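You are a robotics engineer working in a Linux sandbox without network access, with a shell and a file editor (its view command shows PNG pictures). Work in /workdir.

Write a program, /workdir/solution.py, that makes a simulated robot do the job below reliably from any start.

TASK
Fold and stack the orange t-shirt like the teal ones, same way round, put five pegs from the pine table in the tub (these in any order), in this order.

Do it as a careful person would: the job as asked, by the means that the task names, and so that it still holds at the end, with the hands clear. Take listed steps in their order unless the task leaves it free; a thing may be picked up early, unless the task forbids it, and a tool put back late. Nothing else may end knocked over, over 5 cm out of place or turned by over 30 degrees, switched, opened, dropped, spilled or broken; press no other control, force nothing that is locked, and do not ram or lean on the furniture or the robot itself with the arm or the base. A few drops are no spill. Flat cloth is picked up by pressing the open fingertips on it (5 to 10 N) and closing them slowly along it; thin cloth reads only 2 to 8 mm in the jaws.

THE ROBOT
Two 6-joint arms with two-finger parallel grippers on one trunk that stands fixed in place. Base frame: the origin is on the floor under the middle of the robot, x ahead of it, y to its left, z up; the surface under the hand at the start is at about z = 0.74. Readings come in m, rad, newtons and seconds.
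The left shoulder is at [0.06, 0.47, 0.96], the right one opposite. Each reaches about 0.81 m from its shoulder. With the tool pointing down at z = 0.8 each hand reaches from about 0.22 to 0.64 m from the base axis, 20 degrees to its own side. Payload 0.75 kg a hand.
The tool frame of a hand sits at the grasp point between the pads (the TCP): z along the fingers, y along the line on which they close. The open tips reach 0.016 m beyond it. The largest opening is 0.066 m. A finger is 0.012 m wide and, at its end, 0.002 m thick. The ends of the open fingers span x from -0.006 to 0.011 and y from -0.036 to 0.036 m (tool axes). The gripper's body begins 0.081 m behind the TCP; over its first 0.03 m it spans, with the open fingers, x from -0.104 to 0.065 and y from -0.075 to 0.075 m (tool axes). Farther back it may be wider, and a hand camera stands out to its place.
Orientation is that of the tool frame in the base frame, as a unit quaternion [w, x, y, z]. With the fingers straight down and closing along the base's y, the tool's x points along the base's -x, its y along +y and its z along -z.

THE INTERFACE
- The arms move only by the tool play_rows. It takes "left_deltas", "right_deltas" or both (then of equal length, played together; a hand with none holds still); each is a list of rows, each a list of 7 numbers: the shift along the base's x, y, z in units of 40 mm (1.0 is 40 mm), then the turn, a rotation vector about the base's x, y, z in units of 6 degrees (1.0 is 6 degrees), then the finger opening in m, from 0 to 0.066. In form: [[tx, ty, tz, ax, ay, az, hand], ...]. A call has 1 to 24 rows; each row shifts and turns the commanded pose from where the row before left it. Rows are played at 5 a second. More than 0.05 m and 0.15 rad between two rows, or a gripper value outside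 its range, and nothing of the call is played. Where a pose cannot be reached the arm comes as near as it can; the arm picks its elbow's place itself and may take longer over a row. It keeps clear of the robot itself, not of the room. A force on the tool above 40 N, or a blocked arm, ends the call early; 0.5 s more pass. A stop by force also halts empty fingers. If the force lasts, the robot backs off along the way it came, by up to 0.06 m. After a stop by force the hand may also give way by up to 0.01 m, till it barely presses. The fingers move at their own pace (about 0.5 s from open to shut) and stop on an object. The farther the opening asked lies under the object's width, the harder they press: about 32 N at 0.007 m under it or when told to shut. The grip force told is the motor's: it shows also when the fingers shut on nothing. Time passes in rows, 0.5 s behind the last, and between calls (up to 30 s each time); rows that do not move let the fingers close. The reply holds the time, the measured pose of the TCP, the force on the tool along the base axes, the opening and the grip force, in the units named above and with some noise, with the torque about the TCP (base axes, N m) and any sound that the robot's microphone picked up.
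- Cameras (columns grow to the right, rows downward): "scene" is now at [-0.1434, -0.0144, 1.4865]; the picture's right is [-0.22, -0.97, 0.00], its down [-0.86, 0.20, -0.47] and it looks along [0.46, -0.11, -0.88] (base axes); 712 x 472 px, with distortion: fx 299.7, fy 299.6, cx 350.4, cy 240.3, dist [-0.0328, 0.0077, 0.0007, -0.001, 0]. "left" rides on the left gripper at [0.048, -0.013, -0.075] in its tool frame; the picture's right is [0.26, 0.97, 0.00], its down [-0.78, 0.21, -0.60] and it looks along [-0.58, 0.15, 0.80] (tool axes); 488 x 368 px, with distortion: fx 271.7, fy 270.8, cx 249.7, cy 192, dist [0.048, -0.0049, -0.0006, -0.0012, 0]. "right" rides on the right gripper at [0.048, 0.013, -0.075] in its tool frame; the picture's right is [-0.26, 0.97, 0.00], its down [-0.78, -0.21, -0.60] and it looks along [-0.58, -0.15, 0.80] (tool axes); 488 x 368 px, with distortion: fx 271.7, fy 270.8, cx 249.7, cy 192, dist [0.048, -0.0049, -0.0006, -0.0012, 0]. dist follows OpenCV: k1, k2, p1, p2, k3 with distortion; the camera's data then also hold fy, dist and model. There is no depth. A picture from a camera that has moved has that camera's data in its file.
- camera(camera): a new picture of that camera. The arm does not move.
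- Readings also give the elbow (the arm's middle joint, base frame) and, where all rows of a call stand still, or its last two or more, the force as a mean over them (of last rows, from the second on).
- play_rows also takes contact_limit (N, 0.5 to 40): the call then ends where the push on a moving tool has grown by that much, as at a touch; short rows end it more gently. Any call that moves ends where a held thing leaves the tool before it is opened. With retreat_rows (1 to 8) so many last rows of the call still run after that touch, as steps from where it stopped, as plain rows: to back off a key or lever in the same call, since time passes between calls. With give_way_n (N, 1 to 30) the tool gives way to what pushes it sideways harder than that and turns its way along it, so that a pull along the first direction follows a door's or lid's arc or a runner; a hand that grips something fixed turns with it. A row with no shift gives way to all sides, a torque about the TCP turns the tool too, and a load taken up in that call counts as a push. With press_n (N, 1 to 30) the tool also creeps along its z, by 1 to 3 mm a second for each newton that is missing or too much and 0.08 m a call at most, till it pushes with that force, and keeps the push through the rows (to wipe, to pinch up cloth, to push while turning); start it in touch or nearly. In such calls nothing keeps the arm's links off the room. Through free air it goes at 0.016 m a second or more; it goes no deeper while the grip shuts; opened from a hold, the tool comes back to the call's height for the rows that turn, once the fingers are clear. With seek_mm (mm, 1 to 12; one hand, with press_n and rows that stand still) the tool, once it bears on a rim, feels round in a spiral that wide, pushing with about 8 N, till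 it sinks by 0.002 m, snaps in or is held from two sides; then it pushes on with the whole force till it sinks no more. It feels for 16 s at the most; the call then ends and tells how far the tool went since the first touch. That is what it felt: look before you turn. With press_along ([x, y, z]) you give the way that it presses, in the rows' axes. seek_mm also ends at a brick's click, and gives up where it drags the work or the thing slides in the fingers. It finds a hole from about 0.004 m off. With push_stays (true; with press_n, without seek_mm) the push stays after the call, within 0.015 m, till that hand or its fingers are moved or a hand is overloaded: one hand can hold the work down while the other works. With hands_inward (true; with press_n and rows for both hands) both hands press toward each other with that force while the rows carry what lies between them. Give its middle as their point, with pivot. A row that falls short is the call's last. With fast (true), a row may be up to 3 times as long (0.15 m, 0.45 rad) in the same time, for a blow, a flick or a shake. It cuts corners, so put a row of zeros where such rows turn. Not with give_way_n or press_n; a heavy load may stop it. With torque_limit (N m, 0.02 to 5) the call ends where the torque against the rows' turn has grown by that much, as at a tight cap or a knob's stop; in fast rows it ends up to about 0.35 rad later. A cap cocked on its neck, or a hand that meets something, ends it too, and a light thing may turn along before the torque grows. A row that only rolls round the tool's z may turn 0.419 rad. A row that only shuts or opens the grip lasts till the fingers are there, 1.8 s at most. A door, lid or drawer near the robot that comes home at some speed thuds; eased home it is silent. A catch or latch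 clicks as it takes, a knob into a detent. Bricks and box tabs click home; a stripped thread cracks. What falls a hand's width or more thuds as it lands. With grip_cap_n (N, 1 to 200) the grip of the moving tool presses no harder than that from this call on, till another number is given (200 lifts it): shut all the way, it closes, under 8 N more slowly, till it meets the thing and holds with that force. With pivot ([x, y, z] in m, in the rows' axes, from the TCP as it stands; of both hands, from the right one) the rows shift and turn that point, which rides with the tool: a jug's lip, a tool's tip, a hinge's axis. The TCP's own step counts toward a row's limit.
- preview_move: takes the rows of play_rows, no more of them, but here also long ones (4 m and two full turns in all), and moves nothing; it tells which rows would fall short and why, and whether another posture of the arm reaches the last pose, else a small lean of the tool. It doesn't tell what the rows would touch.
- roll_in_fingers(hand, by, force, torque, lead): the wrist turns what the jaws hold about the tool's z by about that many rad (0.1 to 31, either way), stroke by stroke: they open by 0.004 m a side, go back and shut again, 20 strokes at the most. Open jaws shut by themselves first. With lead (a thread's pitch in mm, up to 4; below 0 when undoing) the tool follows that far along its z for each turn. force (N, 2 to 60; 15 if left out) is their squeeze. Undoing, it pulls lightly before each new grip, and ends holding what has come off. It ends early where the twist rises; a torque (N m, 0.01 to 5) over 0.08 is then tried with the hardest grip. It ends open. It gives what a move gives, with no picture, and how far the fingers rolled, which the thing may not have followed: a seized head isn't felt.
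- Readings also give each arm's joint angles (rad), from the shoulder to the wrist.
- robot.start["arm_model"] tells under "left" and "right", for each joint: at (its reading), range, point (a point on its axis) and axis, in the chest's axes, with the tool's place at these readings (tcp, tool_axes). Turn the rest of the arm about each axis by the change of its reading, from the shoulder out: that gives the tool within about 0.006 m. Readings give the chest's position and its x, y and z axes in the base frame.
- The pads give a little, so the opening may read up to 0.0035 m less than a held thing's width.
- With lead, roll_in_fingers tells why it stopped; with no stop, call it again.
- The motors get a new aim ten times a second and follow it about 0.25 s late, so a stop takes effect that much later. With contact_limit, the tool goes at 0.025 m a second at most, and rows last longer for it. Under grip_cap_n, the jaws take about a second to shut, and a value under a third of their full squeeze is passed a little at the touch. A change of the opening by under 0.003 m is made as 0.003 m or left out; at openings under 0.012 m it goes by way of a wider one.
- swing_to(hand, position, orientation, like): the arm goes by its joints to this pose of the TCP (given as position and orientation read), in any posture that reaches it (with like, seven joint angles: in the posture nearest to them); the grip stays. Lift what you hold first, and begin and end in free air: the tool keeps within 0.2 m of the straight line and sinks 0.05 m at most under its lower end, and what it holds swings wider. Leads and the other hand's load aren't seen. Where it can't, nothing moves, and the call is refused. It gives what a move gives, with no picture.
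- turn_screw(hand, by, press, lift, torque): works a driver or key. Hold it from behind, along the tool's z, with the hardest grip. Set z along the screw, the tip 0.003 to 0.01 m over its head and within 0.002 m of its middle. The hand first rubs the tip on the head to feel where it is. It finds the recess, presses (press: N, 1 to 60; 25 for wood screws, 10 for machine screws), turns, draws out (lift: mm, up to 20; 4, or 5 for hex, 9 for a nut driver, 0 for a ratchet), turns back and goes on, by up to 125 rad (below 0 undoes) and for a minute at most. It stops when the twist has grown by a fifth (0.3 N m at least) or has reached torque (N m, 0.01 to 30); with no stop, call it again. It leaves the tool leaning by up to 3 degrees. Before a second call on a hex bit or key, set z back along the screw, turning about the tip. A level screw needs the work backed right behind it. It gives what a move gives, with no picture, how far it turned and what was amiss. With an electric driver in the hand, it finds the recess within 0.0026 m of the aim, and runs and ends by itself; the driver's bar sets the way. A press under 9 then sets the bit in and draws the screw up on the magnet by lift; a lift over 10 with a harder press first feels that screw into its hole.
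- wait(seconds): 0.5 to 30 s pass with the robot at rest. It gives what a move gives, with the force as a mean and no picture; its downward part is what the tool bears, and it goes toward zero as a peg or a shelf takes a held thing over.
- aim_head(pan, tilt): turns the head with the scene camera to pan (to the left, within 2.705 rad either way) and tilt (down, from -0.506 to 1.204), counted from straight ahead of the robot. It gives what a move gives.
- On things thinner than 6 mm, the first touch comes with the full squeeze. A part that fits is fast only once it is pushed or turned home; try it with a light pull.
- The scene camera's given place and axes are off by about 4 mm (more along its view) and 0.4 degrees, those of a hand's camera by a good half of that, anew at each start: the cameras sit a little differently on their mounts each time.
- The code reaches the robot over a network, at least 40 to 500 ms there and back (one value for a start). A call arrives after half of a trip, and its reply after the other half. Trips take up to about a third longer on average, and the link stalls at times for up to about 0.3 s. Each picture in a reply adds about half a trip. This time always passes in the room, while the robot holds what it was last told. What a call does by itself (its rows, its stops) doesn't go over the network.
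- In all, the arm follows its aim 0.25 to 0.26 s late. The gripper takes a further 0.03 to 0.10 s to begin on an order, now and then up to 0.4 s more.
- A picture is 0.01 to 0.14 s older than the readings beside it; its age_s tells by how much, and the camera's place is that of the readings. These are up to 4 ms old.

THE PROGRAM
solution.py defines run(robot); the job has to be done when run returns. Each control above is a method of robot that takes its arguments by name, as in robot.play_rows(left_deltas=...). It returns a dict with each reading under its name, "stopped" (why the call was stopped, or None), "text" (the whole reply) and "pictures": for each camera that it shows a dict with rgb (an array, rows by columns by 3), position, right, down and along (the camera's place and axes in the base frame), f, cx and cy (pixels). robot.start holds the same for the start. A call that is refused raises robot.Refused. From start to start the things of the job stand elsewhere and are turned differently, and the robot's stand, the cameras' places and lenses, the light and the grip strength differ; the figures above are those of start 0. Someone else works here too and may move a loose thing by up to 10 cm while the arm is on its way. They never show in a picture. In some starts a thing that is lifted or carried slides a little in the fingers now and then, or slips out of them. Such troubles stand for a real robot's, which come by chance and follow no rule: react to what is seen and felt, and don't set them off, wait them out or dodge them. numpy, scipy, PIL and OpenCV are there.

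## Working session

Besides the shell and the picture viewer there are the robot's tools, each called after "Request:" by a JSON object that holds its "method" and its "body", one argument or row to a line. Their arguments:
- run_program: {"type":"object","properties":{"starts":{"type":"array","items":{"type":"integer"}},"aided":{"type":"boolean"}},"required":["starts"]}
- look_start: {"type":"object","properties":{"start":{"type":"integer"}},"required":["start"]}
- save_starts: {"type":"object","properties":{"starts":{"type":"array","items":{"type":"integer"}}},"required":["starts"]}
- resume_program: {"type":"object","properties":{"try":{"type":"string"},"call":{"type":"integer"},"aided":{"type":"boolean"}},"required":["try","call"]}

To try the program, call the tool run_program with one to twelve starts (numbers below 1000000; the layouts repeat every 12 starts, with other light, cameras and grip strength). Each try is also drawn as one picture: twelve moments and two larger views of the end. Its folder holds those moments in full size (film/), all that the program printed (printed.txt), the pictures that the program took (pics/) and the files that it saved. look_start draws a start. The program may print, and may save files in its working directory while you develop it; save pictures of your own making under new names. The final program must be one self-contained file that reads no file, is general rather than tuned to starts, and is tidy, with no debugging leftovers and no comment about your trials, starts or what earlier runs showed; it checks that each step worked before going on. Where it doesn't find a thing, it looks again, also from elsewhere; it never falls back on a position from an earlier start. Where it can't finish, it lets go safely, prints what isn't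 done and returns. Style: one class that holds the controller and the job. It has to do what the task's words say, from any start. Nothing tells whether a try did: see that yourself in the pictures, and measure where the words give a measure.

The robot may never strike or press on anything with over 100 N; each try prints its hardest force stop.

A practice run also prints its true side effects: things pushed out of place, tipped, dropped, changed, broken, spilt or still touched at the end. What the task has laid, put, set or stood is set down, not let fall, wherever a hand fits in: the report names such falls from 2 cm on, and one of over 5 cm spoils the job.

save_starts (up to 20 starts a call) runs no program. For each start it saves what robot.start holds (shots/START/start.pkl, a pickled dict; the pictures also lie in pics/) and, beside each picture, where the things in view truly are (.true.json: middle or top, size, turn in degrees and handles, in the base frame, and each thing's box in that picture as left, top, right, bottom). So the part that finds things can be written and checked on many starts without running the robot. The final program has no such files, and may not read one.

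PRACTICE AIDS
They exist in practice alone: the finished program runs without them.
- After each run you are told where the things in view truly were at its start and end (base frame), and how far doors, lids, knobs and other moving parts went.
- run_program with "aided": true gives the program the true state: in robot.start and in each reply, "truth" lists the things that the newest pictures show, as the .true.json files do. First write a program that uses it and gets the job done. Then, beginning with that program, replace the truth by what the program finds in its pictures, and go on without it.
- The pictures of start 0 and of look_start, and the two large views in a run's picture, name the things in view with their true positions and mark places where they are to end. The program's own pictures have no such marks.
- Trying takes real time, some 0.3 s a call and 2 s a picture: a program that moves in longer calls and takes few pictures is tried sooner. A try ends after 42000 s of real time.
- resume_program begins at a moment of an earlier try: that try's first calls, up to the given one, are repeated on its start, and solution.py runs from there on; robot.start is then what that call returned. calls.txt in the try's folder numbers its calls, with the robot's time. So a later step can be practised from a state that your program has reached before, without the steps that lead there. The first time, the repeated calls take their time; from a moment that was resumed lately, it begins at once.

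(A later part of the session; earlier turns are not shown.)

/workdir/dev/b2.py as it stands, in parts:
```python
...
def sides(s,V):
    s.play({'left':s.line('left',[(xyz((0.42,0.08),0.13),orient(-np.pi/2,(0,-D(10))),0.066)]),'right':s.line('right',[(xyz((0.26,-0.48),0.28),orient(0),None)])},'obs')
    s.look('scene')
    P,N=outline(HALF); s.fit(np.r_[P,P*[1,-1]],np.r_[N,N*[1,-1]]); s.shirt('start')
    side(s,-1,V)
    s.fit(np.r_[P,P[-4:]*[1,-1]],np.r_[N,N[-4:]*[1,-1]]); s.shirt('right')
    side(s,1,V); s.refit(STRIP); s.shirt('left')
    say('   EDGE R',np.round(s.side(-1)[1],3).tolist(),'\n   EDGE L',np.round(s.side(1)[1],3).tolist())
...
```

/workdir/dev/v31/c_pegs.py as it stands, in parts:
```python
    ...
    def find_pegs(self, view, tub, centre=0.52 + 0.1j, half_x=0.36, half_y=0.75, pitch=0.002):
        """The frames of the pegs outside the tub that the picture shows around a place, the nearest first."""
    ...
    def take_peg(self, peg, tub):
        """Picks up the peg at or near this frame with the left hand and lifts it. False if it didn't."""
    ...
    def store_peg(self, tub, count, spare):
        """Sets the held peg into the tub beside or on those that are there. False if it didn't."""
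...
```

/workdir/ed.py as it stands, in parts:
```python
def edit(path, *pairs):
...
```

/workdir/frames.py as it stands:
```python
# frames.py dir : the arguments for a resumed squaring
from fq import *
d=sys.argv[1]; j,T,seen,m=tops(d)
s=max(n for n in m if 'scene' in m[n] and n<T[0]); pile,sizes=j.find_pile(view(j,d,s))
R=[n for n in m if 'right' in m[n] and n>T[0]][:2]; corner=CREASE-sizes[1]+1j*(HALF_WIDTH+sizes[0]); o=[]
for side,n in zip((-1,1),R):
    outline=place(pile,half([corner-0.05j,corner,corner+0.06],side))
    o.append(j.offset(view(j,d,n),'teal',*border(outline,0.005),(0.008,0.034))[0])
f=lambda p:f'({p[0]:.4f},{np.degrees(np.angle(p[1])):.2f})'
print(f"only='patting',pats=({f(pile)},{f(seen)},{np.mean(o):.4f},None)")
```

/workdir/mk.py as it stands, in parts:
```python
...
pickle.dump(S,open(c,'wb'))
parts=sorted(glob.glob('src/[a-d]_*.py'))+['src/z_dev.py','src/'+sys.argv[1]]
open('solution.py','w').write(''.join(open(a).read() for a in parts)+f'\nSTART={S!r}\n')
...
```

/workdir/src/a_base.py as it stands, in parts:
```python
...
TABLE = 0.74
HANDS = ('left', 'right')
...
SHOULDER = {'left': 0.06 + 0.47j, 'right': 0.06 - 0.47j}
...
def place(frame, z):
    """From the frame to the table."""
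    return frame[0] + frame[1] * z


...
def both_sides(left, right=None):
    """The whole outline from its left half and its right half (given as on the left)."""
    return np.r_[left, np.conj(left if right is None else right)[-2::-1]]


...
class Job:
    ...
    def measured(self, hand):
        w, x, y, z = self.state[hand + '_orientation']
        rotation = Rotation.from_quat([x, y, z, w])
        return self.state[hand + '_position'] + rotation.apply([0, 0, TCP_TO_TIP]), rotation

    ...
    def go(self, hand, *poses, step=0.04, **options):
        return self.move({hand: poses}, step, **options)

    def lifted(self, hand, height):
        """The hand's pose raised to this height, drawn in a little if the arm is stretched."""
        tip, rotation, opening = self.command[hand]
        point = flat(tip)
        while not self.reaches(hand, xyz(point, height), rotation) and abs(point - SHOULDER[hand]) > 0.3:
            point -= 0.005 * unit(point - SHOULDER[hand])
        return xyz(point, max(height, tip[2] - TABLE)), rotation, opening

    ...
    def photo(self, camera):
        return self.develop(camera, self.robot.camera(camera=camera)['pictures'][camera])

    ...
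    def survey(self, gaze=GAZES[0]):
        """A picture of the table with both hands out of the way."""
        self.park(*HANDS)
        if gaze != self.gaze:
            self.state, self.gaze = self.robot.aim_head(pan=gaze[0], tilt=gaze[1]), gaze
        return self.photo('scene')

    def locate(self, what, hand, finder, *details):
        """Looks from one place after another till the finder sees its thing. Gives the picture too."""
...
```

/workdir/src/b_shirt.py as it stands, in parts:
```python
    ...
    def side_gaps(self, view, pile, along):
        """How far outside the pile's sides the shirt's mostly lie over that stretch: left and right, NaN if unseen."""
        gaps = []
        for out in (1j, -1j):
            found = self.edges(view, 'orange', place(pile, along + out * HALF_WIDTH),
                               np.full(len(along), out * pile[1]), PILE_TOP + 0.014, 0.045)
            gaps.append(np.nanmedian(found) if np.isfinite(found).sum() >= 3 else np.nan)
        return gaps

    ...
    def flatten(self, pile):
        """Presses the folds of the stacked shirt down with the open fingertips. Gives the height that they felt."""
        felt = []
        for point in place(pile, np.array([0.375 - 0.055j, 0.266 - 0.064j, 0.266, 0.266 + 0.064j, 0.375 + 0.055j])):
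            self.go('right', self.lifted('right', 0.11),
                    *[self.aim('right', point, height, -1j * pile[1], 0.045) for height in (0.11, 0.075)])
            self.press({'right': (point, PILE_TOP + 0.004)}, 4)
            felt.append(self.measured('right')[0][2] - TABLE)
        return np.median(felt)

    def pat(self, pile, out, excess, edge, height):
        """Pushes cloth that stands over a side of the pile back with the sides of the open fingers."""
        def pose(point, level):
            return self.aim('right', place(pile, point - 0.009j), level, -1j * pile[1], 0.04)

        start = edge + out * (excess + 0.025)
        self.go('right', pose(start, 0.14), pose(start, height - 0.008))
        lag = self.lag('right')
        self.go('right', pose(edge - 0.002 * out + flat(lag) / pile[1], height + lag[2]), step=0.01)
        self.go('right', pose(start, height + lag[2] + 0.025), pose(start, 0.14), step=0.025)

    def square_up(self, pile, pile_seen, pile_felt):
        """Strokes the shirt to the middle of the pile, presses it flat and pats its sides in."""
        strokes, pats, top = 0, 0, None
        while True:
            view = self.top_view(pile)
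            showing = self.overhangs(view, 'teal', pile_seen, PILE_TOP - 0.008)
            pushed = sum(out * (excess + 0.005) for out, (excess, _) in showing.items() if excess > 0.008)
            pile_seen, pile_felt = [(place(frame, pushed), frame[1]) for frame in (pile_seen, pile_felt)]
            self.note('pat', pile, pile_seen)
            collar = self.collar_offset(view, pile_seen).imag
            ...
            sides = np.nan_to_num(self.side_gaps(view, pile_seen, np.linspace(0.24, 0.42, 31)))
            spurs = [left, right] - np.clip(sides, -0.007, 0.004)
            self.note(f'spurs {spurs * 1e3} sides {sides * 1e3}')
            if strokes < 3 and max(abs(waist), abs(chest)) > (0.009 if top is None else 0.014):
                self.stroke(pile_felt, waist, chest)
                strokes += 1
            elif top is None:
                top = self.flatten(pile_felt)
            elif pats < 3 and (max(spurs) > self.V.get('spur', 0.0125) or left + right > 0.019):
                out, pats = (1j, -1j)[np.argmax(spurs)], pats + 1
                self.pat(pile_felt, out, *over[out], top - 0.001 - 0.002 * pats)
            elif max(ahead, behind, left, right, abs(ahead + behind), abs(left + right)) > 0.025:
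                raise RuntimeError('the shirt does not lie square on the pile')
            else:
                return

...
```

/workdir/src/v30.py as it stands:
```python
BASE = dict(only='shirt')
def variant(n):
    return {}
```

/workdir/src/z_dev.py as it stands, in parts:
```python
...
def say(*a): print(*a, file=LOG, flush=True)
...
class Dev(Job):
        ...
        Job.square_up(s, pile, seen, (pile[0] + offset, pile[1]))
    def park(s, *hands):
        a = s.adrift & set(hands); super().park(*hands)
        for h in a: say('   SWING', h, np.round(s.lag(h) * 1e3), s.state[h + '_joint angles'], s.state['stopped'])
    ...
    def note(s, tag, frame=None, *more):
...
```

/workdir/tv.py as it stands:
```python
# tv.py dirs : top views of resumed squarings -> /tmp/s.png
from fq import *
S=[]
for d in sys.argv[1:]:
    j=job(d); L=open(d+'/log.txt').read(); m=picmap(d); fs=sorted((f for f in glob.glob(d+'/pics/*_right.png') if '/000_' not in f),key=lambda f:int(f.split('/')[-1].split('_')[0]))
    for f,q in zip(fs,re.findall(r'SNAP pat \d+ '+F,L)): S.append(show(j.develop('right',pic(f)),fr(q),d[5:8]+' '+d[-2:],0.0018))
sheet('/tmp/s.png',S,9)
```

View /tmp/s.png

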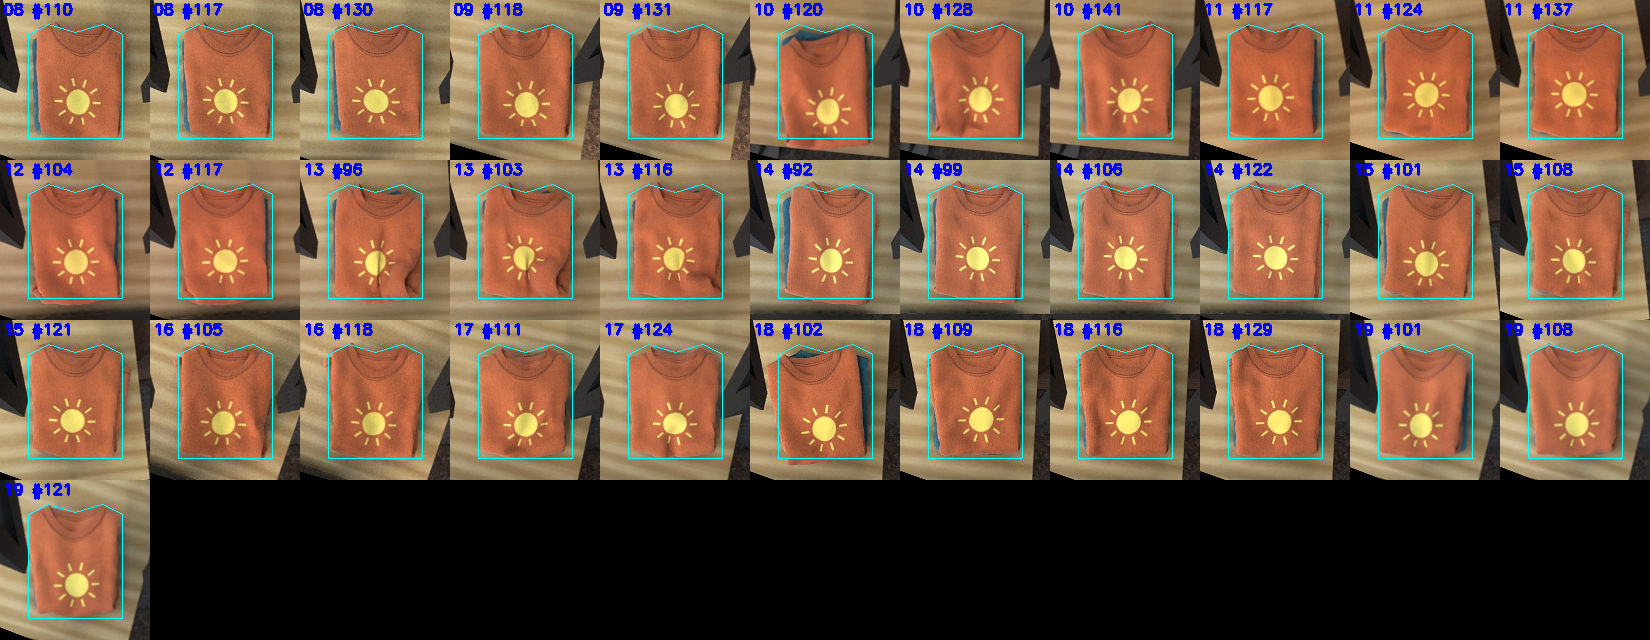

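```bash
cd /workdir && sed -i "s/j=job(d); L=/j=Job.__new__(Job); j.wood={}; L=/" tv.py && python3 - <<'E'
from ed import edit
edit('src/b_shirt.py',
"        for point in place(pile, np.array([0.375 - 0.055j, 0.266 - 0.064j, 0.266, 0.266 + 0.064j, 0.375 + 0.055j])):\n",
"        for point in place(pile, both_sides(np.array(self.V.get('dabs', [0.375 - 0.055j, 0.315 - 0.06j, 0.262 - 0.064j, 0.266])))):\n",
"            felt.append(self.measured('right')[0][2] - TABLE)\n",
"            felt.append(self.measured('right')[0][2] - TABLE)\n            self.note('dab', pile) if self.V.get('dab') and self.go('right', self.lifted('right', 0.11)) and self.photo('scene') else 0\n",
"def pat(self, pile, out, excess, edge, height):","def pat(self, pile, out, excess, edge, height, depth):",
"edge - 0.002 * out + flat","edge - depth * out + flat",
"top - 0.001 - 0.002 * pats)","top - 0.001 - 0.002 * pats, 0.002 + 0.002 * pats)")
E
bash rs.sh v30.py "$(python3 frames.py runs/061_start700013),spur=0.0115,dab=1"
```

```text
(no output)
```

Request:
{"method": "resume_program", "body": {
  "try": "061_start700013",
  "call": 103,
  "aided": true
}}

```text
start 700013: the program ran to its end; ended at 238 s after 44 calls; force stops 0; side effects: none; picture: runs/067_start700013/film.png
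truly, at the start (base frame, m): orange t-shirt middle [0.43, -0.168, 0.742], its own corners (two of the hem, then the upper outer ends) [[0.209, -0.348, 0.742], [0.189, -0.016, 0.742], [0.529, 0.091, 0.743], [0.56, -0.412, 0.743]], the middle of its top edge [0.632, -0.155, 0.742], 100% lying open; peg middle [0.568, 0.142, 0.748], turned 24.0 degrees; peg tub top [0.572, 0.384, 0.744], turned 38.0 degrees; peg middle [0.341, 0.242, 0.748], turned -97.0 degrees; peg middle [0.289, 0.104, 0.748], turned -61.0 degrees; peg middle [0.696, 0.165, 0.748], turned 57.0 degrees; peg middle [0.255, 0.244, 0.748], turned 159.0 degrees; tub middle [0.572, 0.384, 0.762], turned 38.0 degrees
truly, at the end (base frame, m): orange t-shirt middle [0.356, -0.526, 0.795], its own corners (two of the hem, then the upper outer ends) [[0.424, -0.52, 0.787], [0.419, -0.602, 0.788], [0.414, -0.48, 0.796], [0.395, -0.589, 0.801]], the middle of its top edge [0.47, -0.539, 0.783], 27% lying open; peg middle [0.568, 0.142, 0.748], turned 24.0 degrees; peg tub top [0.572, 0.384, 0.744], turned 38.0 degrees; peg middle [0.341, 0.242, 0.748], turned -97.0 degrees; peg middle [0.289, 0.104, 0.748], turned -61.0 degrees; peg middle [0.696, 0.165, 0.748], turned 57.0 degrees; peg middle [0.255, 0.244, 0.748], turned 159.0 degrees; folded teal t-shirt middle [0.369, -0.522, 0.771], turned -93.0 degrees; folded teal t-shirt middle [0.367, -0.523, 0.75], turned -96.0 degrees; tub middle [0.572, 0.384, 0.762], turned 38.0 degrees
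truly, parts that move: top dark chest of drawers dark drawer slides from 0 (shut) to 313 (open) mm: 0 at the start, 0 to 0 on the way, 0 at the end
```

```bash
cd /workdir && d=$(ls -d runs/067_*); grep -E "SHIRT (pat|dab)" $d/log.txt | grep -o "top [0-9.]*" | tr '\n' ' '; grep -E "over orange|spurs" $d/log.txt; python3 tv.py runs/06[3-7]_*
```

```text
top 0.105 top 0.103 top 0.088 top 0.082 top 0.082 top 0.082 top 0.082 top 0.082 top 0.082 top 0.083    NOTE #7 over orange 2 1 -10 9
   NOTE #7 spurs [-3.5        14.17911528] sides [-11.57185192  -4.67911528]
   NOTE #38 over orange 2 -1 -10 9
   NOTE #38 spurs [-3.5        13.13789954] sides [-10.76561793  -3.63789954]
   NOTE #44 over orange 2 1 -10 3
   NOTE #44 spurs [-3.5         7.36404047] sides [-10.21538517  -3.86404047]
```

View /tmp/s.png

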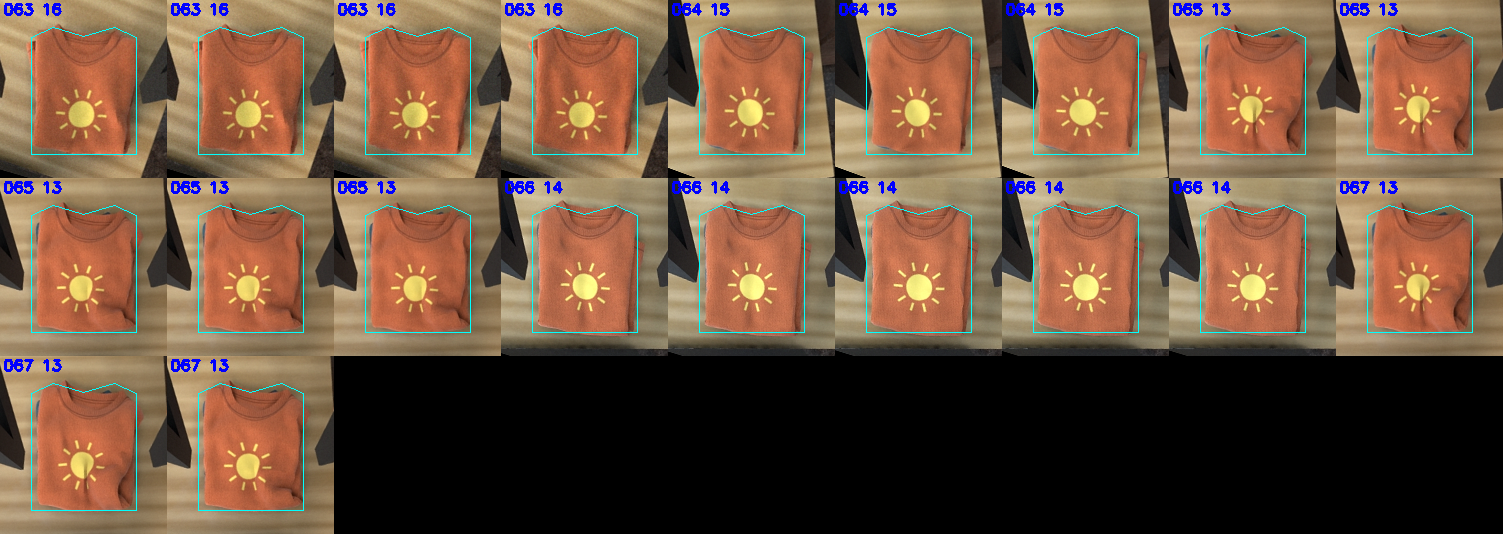

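```bash
cd /workdir && python3 - <<'E'
from ed import edit
edit('src/b_shirt.py',
"np.array(self.V.get('dabs', [0.375 - 0.055j, 0.315 - 0.06j, 0.262 - 0.064j, 0.266]))","np.array([0.375 - 0.055j, 0.315 - 0.06j, 0.262 - 0.064j, 0.266])",
"            self.note('dab', pile) if self.V.get('dab') and self.go('right', self.lifted('right', 0.11)) and self.photo('scene') else 0\n","",
"self.V.get('spur', 0.0125)","0.0115")
edit('src/z_dev.py',"    def park(s, *hands):","""    def onepeg(s):
        s.adrift = set(HANDS); view, tub = s.locate('the tub', 'left', s.find_tub)
        for _ in range(2):
            loose = s.find_pegs(view, tub); say(loose)
            if s.take_peg(min(loose, key=lambda peg: abs(peg[0] - SHOULDER['left'])), tub) and s.store_peg(tub, 4, 0.004): break
            view = s.survey()
        s.survey()
    def park(s, *hands):""")
E
bash rs.sh v30.py "only='onepeg'"
```

```text
(no output)
```

Request:
{"method": "resume_program", "body": {
  "try": "061_start700013",
  "call": 196
}}

```text
start 700013: the program ran to its end; ended at 370 s after 36 calls; force stops 1, the hardest at 40 N; side effects: none; picture: runs/068_start700013/film.png
truly, at the start (base frame, m): orange t-shirt middle [0.43, -0.168, 0.742], its own corners (two of the hem, then the upper outer ends) [[0.209, -0.348, 0.742], [0.189, -0.016, 0.742], [0.529, 0.091, 0.743], [0.56, -0.412, 0.743]], the middle of its top edge [0.632, -0.155, 0.742], 100% lying open; peg middle [0.568, 0.142, 0.748], turned 24.0 degrees; peg tub top [0.572, 0.384, 0.744], turned 38.0 degrees; peg middle [0.341, 0.242, 0.748], turned -97.0 degrees; peg middle [0.289, 0.104, 0.748], turned -61.0 degrees; peg middle [0.696, 0.165, 0.748], turned 57.0 degrees; peg middle [0.255, 0.244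, 0.748], turned 159.0 degrees; tub middle [0.572, 0.384, 0.762], turned 38.0 degrees
truly, at the end (base frame, m): orange t-shirt middle [0.356, -0.528, 0.795], its own corners (two of the hem, then the upper outer ends) [[0.424, -0.522, 0.787], [0.418, -0.603, 0.789], [0.415, -0.481, 0.796], [0.394, -0.592, 0.801]], the middle of its top edge [0.47, -0.544, 0.783], 27% lying open; peg middle [0.593, 0.362, 0.752], turned -137.0 degrees; peg tub top [0.576, 0.386, 0.744], turned 38.0 degrees; peg middle [0.577, 0.369, 0.752], turned 44.0 degrees; peg middle [0.55, 0.397, 0.752], turned 41.0 degrees; peg middle [0.597, 0.349, 0.767], turned 34.0 degrees; peg middle [0.565, 0.389, 0.752], turned 41.0 degrees; folded teal t-shirt middle [0.369, -0.522, 0.771], turned -94.0 degrees; folded teal t-shirt middle [0.367, -0.523, 0.75], turned -96.0 degrees; tub middle [0.576, 0.386, 0.762], turned 38.0 degrees
```

Request:
{"method": "resume_program", "body": {
  "try": "061_start700010",
  "call": 224
}}

```text
start 700010: the program ran to its end; ended at 374 s after 25 calls; force stops 1, the hardest at 40 N; side effects: none; picture: runs/069_start700010/film.png
truly, at the start (base frame, m): orange t-shirt middle [0.473, -0.122, 0.742], its own corners (two of the hem, then the upper outer ends) [[0.259, -0.31, 0.742], [0.226, 0.021, 0.742], [0.562, 0.141, 0.743], [0.612, -0.361, 0.743]], the middle of its top edge [0.675, -0.102, 0.742], 100% lying open; peg middle [0.372, 0.347, 0.748], turned 4.0 degrees; peg tub top [0.597, 0.313, 0.744], turned -99.0 degrees; peg middle [0.732, 0.304, 0.748], turned -12.0 degrees; peg middle [0.358, 0.184, 0.748], turned -87.0 degrees; peg middle [0.265, 0.137, 0.748], turned -62.0 degrees; peg middle [0.496,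 0.165, 0.748], turned -126.0 degrees; tub middle [0.597, 0.313, 0.762], turned -99.0 degrees
truly, at the end (base frame, m): orange t-shirt middle [0.361, -0.509, 0.794], its own corners (two of the hem, then the upper outer ends) [[0.446, -0.445, 0.783], [0.427, -0.578, 0.786], [0.406, -0.457, 0.793], [0.401, -0.553, 0.798]], the middle of its top edge [0.476, -0.499, 0.783], 27% lying open; peg middle [0.625, 0.313, 0.752], turned -103.0 degrees; peg tub top [0.591, 0.316, 0.744], turned -101.0 degrees; peg middle [0.606, 0.322, 0.752], turned -99.0 degrees; peg middle [0.557, 0.33, 0.752], turned -100.0 degrees; peg middle [0.62, 0.321, 0.768], turned -102.0 degrees; peg middle [0.588, 0.322, 0.752], turned -95.0 degrees; folded teal t-shirt middle [0.374, -0.502, 0.771], turned -86.0 degrees; folded teal t-shirt middle [0.374, -0.497, 0.75], turned -89.0 degrees
```

```bash
cd /workdir && for d in runs/06[89]_*; do echo == $d; cut -c1-170 $d/log.txt | grep -v "^park\|SWING" | head -24; done
```

```text
== runs/068_start700013
None {'only': 'onepeg'}
   NOTE #5 scene tub 0.580+0.389j 0.89
[(np.complex128(0.6974422673086366+0.16817860185902486j), np.complex128(0.6087158411680118+0.7933883189908456j))]
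take_peg  #6 t=327/6 l tip=[0.691,0.168,0.103] lag=[6,1,17] L=37 F=[-24,12,1] o=65.8 g=0 
take_peg  #7 t=329/7 l tip=[0.687,0.168,0.026] lag=[11,0,24] L=37 F=[-16,8,10] o=66.0 g=0 
   NOTE #8 peg False 1 (-6-11j)
slide     #9 t=333/11 l tip=[0.723,0.143,0.023] lag=[5,2,16] L=47 F=[-13,7,6] o=29.9 g=0 
press     #10 t=335/12 l tip=[0.729,0.144,0.025] lag=[0,0,8] L=49 F=[-2,2,0] o=29.9 g=0 stopped in row 2 (left hand): the force on the tool passed its limit at 40 N (the 
press     #11 t=336/12 l tip=[0.732,0.142,0.031] lag=[-3,2,-3] L=50 F=[-27,14,12] o=29.9 g=0 
slide     #12 t=338/15 l tip=[0.611,0.197,0.016] lag=[6,2,12] L=48 F=[15,-7,-9] o=29.9 g=0 
slide     #13 t=340/16 l tip=[0.611,0.2,0.056] lag=[6,-1,16] L=47 F=[12,-5,-11] o=29.9 g=0 
[(np.complex128(0.5889824440938376+0.22318099160799834j), np.complex128(0.5051738724268151+0.8630175888226705j))]
take_peg  #17 t=348/23 l tip=[0.58,0.223,0.107] lag=[9,1,13] L=2 F=[-23,11,-2] o=66.0 g=0 
take_peg  #18 t=350/24 l tip=[0.579,0.223,0.032] lag=[10,0,18] L=2 F=[3,-2,4] o=66.0 g=0 
   NOTE #19 peg False 1 (-12-4j)
take_peg  #20 t=351/25 l tip=[0.576,0.212,0.013] lag=[9,-1,18] L=3 F=[-11,7,5] o=47.8 g=0 
   NOTE #21 peg True 1 (-1+1j)
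press     #22 t=352/26 l tip=[0.586,0.21,0.006] lag=[3,1,14] L=4 F=[-24,12,3] o=47.8 g=0 
press     #23 t=353/27 l tip=[0.59,0.209,0.003] lag=[0,1,11] L=4 F=[4,-3,4] o=47.8 g=0 
press     #24 t=354/27 l tip=[0.59,0.209,0.001] lag=[-1,2,8] L=5 F=[18,-9,12] o=48.5 g=2 
take_peg  #25 t=356/29 l tip=[0.588,0.21,0.003] lag=[2,0,7] L=4 F=[-2,1,5] o=16.6 g=26 
take_peg  #26 t=357/30 l tip=[0.588,0.21,0.003] lag=[2,0,7] L=4 F=[-1,0,5] o=16.6 g=26 
take_peg  #27 t=358/31 l tip=[0.579,0.214,0.069] lag=[6,-2,21] L=2 F=[1,-1,-9] o=16.6 g=26 
store_peg #28 t=360/33 l tip=[0.6,0.443,0.083] lag=[9,-4,22] L=12 F=[18,0,-7] o=16.6 g=26 
== runs/069_start700010
None {'only': 'onepeg'}
   NOTE #5 scene tub 0.612+0.320j 0.92
[(np.complex128(0.7504730244483296+0.3097227010874321j), np.complex128(0.9795006368029326-0.2014410645887508j))]
take_peg  #6 t=350/6 l tip=[0.744,0.306,0.105] lag=[6,3,15] L=38 F=[-26,6,2] o=66.0 g=0 
take_peg  #7 t=352/7 l tip=[0.74,0.307,0.024] lag=[10,3,26] L=38 F=[2,-1,4] o=66.0 g=0 
   NOTE #8 peg False 1 (-3+2j)
take_peg  #9 t=354/8 l tip=[0.719,0.321,0.015] lag=[8,-3,14] L=37 F=[-20,4,4] o=49.0 g=0 
   NOTE #10 peg True 1 (14+3j)
press     #11 t=355/9 l tip=[0.734,0.318,0.01] lag=[0,0,8] L=38 F=[27,-6,-3] o=49.0 g=0 stopped in row 3 (left hand): the force on the tool passed its limit at 40 N (the 
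press     #12 t=356/10 l tip=[0.735,0.317,0.01] lag=[0,0,2] L=38 F=[-17,4,9] o=49.0 g=0 
take_peg  #13 t=358/12 l tip=[0.733,0.312,0.009] lag=[1,6,5] L=38 F=[-2,-2,2] o=16.8 g=30 
take_peg  #14 t=359/12 l tip=[0.733,0.312,0.009] lag=[1,5,5] L=38 F=[-1,-3,2] o=16.8 g=30 
take_peg  #15 t=360/14 l tip=[0.733,0.318,0.077] lag=[1,0,13] L=37 F=[1,-1,-9] o=16.7 g=30 
store_peg #16 t=363/17 l tip=[0.576,0.269,0.091] lag=[7,0,14] L=11 F=[18,-7,-6] o=16.7 g=30 
   PEEK #17 left white 66 [12, 20] (-25.8,-4.6)
   NOTE #17 tub (-26-5j) 12 20
set_peg   #18 t=365/19 l tip=[0.587,0.32,0.071] lag=[2,-5,4] L=2 F=[3,-2,5] o=16.7 g=30 
set_peg   #19 t=366/20 l tip=[0.586,0.32,0.039] lag=[3,-5,6] L=2 F=[3,-1,5] o=16.7 g=29 
set_peg   #20 t=367/21 l tip=[0.587,0.32,0.032] lag=[2,-5,2] L=2 F=[1,-1,8] o=16.6 g=29 
set_peg   #21 t=368/22 l tip=[0.585,0.321,0.027] lag=[4,-6,7] L=2 F=[-11,3,4] o=24.6 g=0 
set_peg   #22 t=370/23 l tip=[0.599,0.317,0.111] lag=[-2,-4,7] L=2 F=[1,-1,-8] o=24.6 g=0 
```

```bash
cd /workdir && python3 - <<'E'
from ed import edit
edit('src/b_shirt.py',
'"""How far outside the pile\'s sides the shirt\'s mostly lie over that stretch: left and right, NaN if unseen."""',
'"""How far the shirt\'s left and right sides mostly stand over the pile\'s in that stretch; NaN if unseen."""',
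'"""Strokes the shirt to the middle of the pile, presses it flat and pats its sides in."""',
'"""Strokes the shirt to the middle of the pile, presses it flat and pats in what sticks out at its sides."""')
E
python3 mkfinal.py; grep -n "self\.V\|note" solution.py; diff dev/v31/solution.py solution.py; python3 dry.py 0,3 2>&1 | tail -5; mkdir -p dev/v32; cp src/[a-c]_*.py solution.py dev/v32/
```

```text
1199 lines
974a975,983
>     def side_gaps(self, view, pile, along):
>         """How far the shirt's left and right sides mostly stand over the pile's in that stretch; NaN if unseen."""
>         gaps = []
>         for out in (1j, -1j):
>             found = self.edges(view, 'orange', place(pile, along + out * HALF_WIDTH),
>                                np.full(len(along), out * pile[1]), PILE_TOP + 0.014, 0.045)
>             gaps.append(np.nanmedian(found) if np.isfinite(found).sum() >= 3 else np.nan)
>         return gaps
> 
977,982c986,987
<         along, gaps = at + np.linspace(-0.025, 0.025, 11), []
<         for out in (1j, -1j):
<             found = self.edges(view, 'orange', place(pile, along + out * HALF_WIDTH), np.full(11, out * pile[1]),
<                                PILE_TOP + 0.014, 0.045)
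<             gaps.append(found[np.isfinite(found)])
<         return (np.median(gaps[0]) - np.median(gaps[1])) / 2 if min(map(len, gaps)) >= 3 else otherwise
---
>         left, right = self.side_gaps(view, pile, at + np.linspace(-0.025, 0.025, 11))
>         return np.nan_to_num((left - right) / 2, nan=otherwise)
996c1001
<         for point in place(pile, np.array([0.375 - 0.055j, 0.266 - 0.064j, 0.266, 0.266 + 0.064j, 0.375 + 0.055j])):
---
>         for point in place(pile, both_sides(np.array([0.375 - 0.055j, 0.315 - 0.06j, 0.262 - 0.064j, 0.266]))):
1003c1008
<     def pat(self, pile, out, excess, edge, height):
---
>     def pat(self, pile, out, excess, edge, height, depth):
1011c1016
<         self.go('right', pose(edge - 0.002 * out + flat(lag) / pile[1], height + lag[2]), step=0.01)
---
>         self.go('right', pose(edge - depth * out + flat(lag) / pile[1], height + lag[2]), step=0.01)
1015c1020
<         """Strokes the shirt to the middle of the pile, presses it flat and pats its sides in."""
---
>         """Strokes the shirt to the middle of the pile, presses it flat and pats in what sticks out at its sides."""
1026a1032,1033
>             sides = np.nan_to_num(self.side_gaps(view, pile_seen, np.linspace(0.24, 0.42, 31)))
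>             spurs = [left, right] - np.clip(sides, -0.007, 0.004)
1032,1034c1039,1041
<             elif pats < 3 and (max(left, right) > 0.0165 or left + right > 0.019):
<                 out, pats = 1j if left > right else -1j, pats + 1
<                 self.pat(pile_felt, out, *over[out], top - 0.001 - 0.002 * pats)
---
>             elif pats < 3 and (max(spurs) > 0.0115 or left + right > 0.019):
>                 out, pats = (1j, -1j)[np.argmax(spurs)], pats + 1
>                 self.pat(pile_felt, out, *over[out], top - 0.001 - 0.002 * pats, 0.002 + 0.002 * pats)
Not done: folding and stacking the shirt; the shirt does not lie square on the pile.
0 rows 1619 -7609550861616754553
Not done: folding and stacking the shirt; the shirt does not lie square on the pile.
Not done: putting five pegs in the tub; only 0 pegs are in the tub.
3 rows 1681 -6310178796633065385
```

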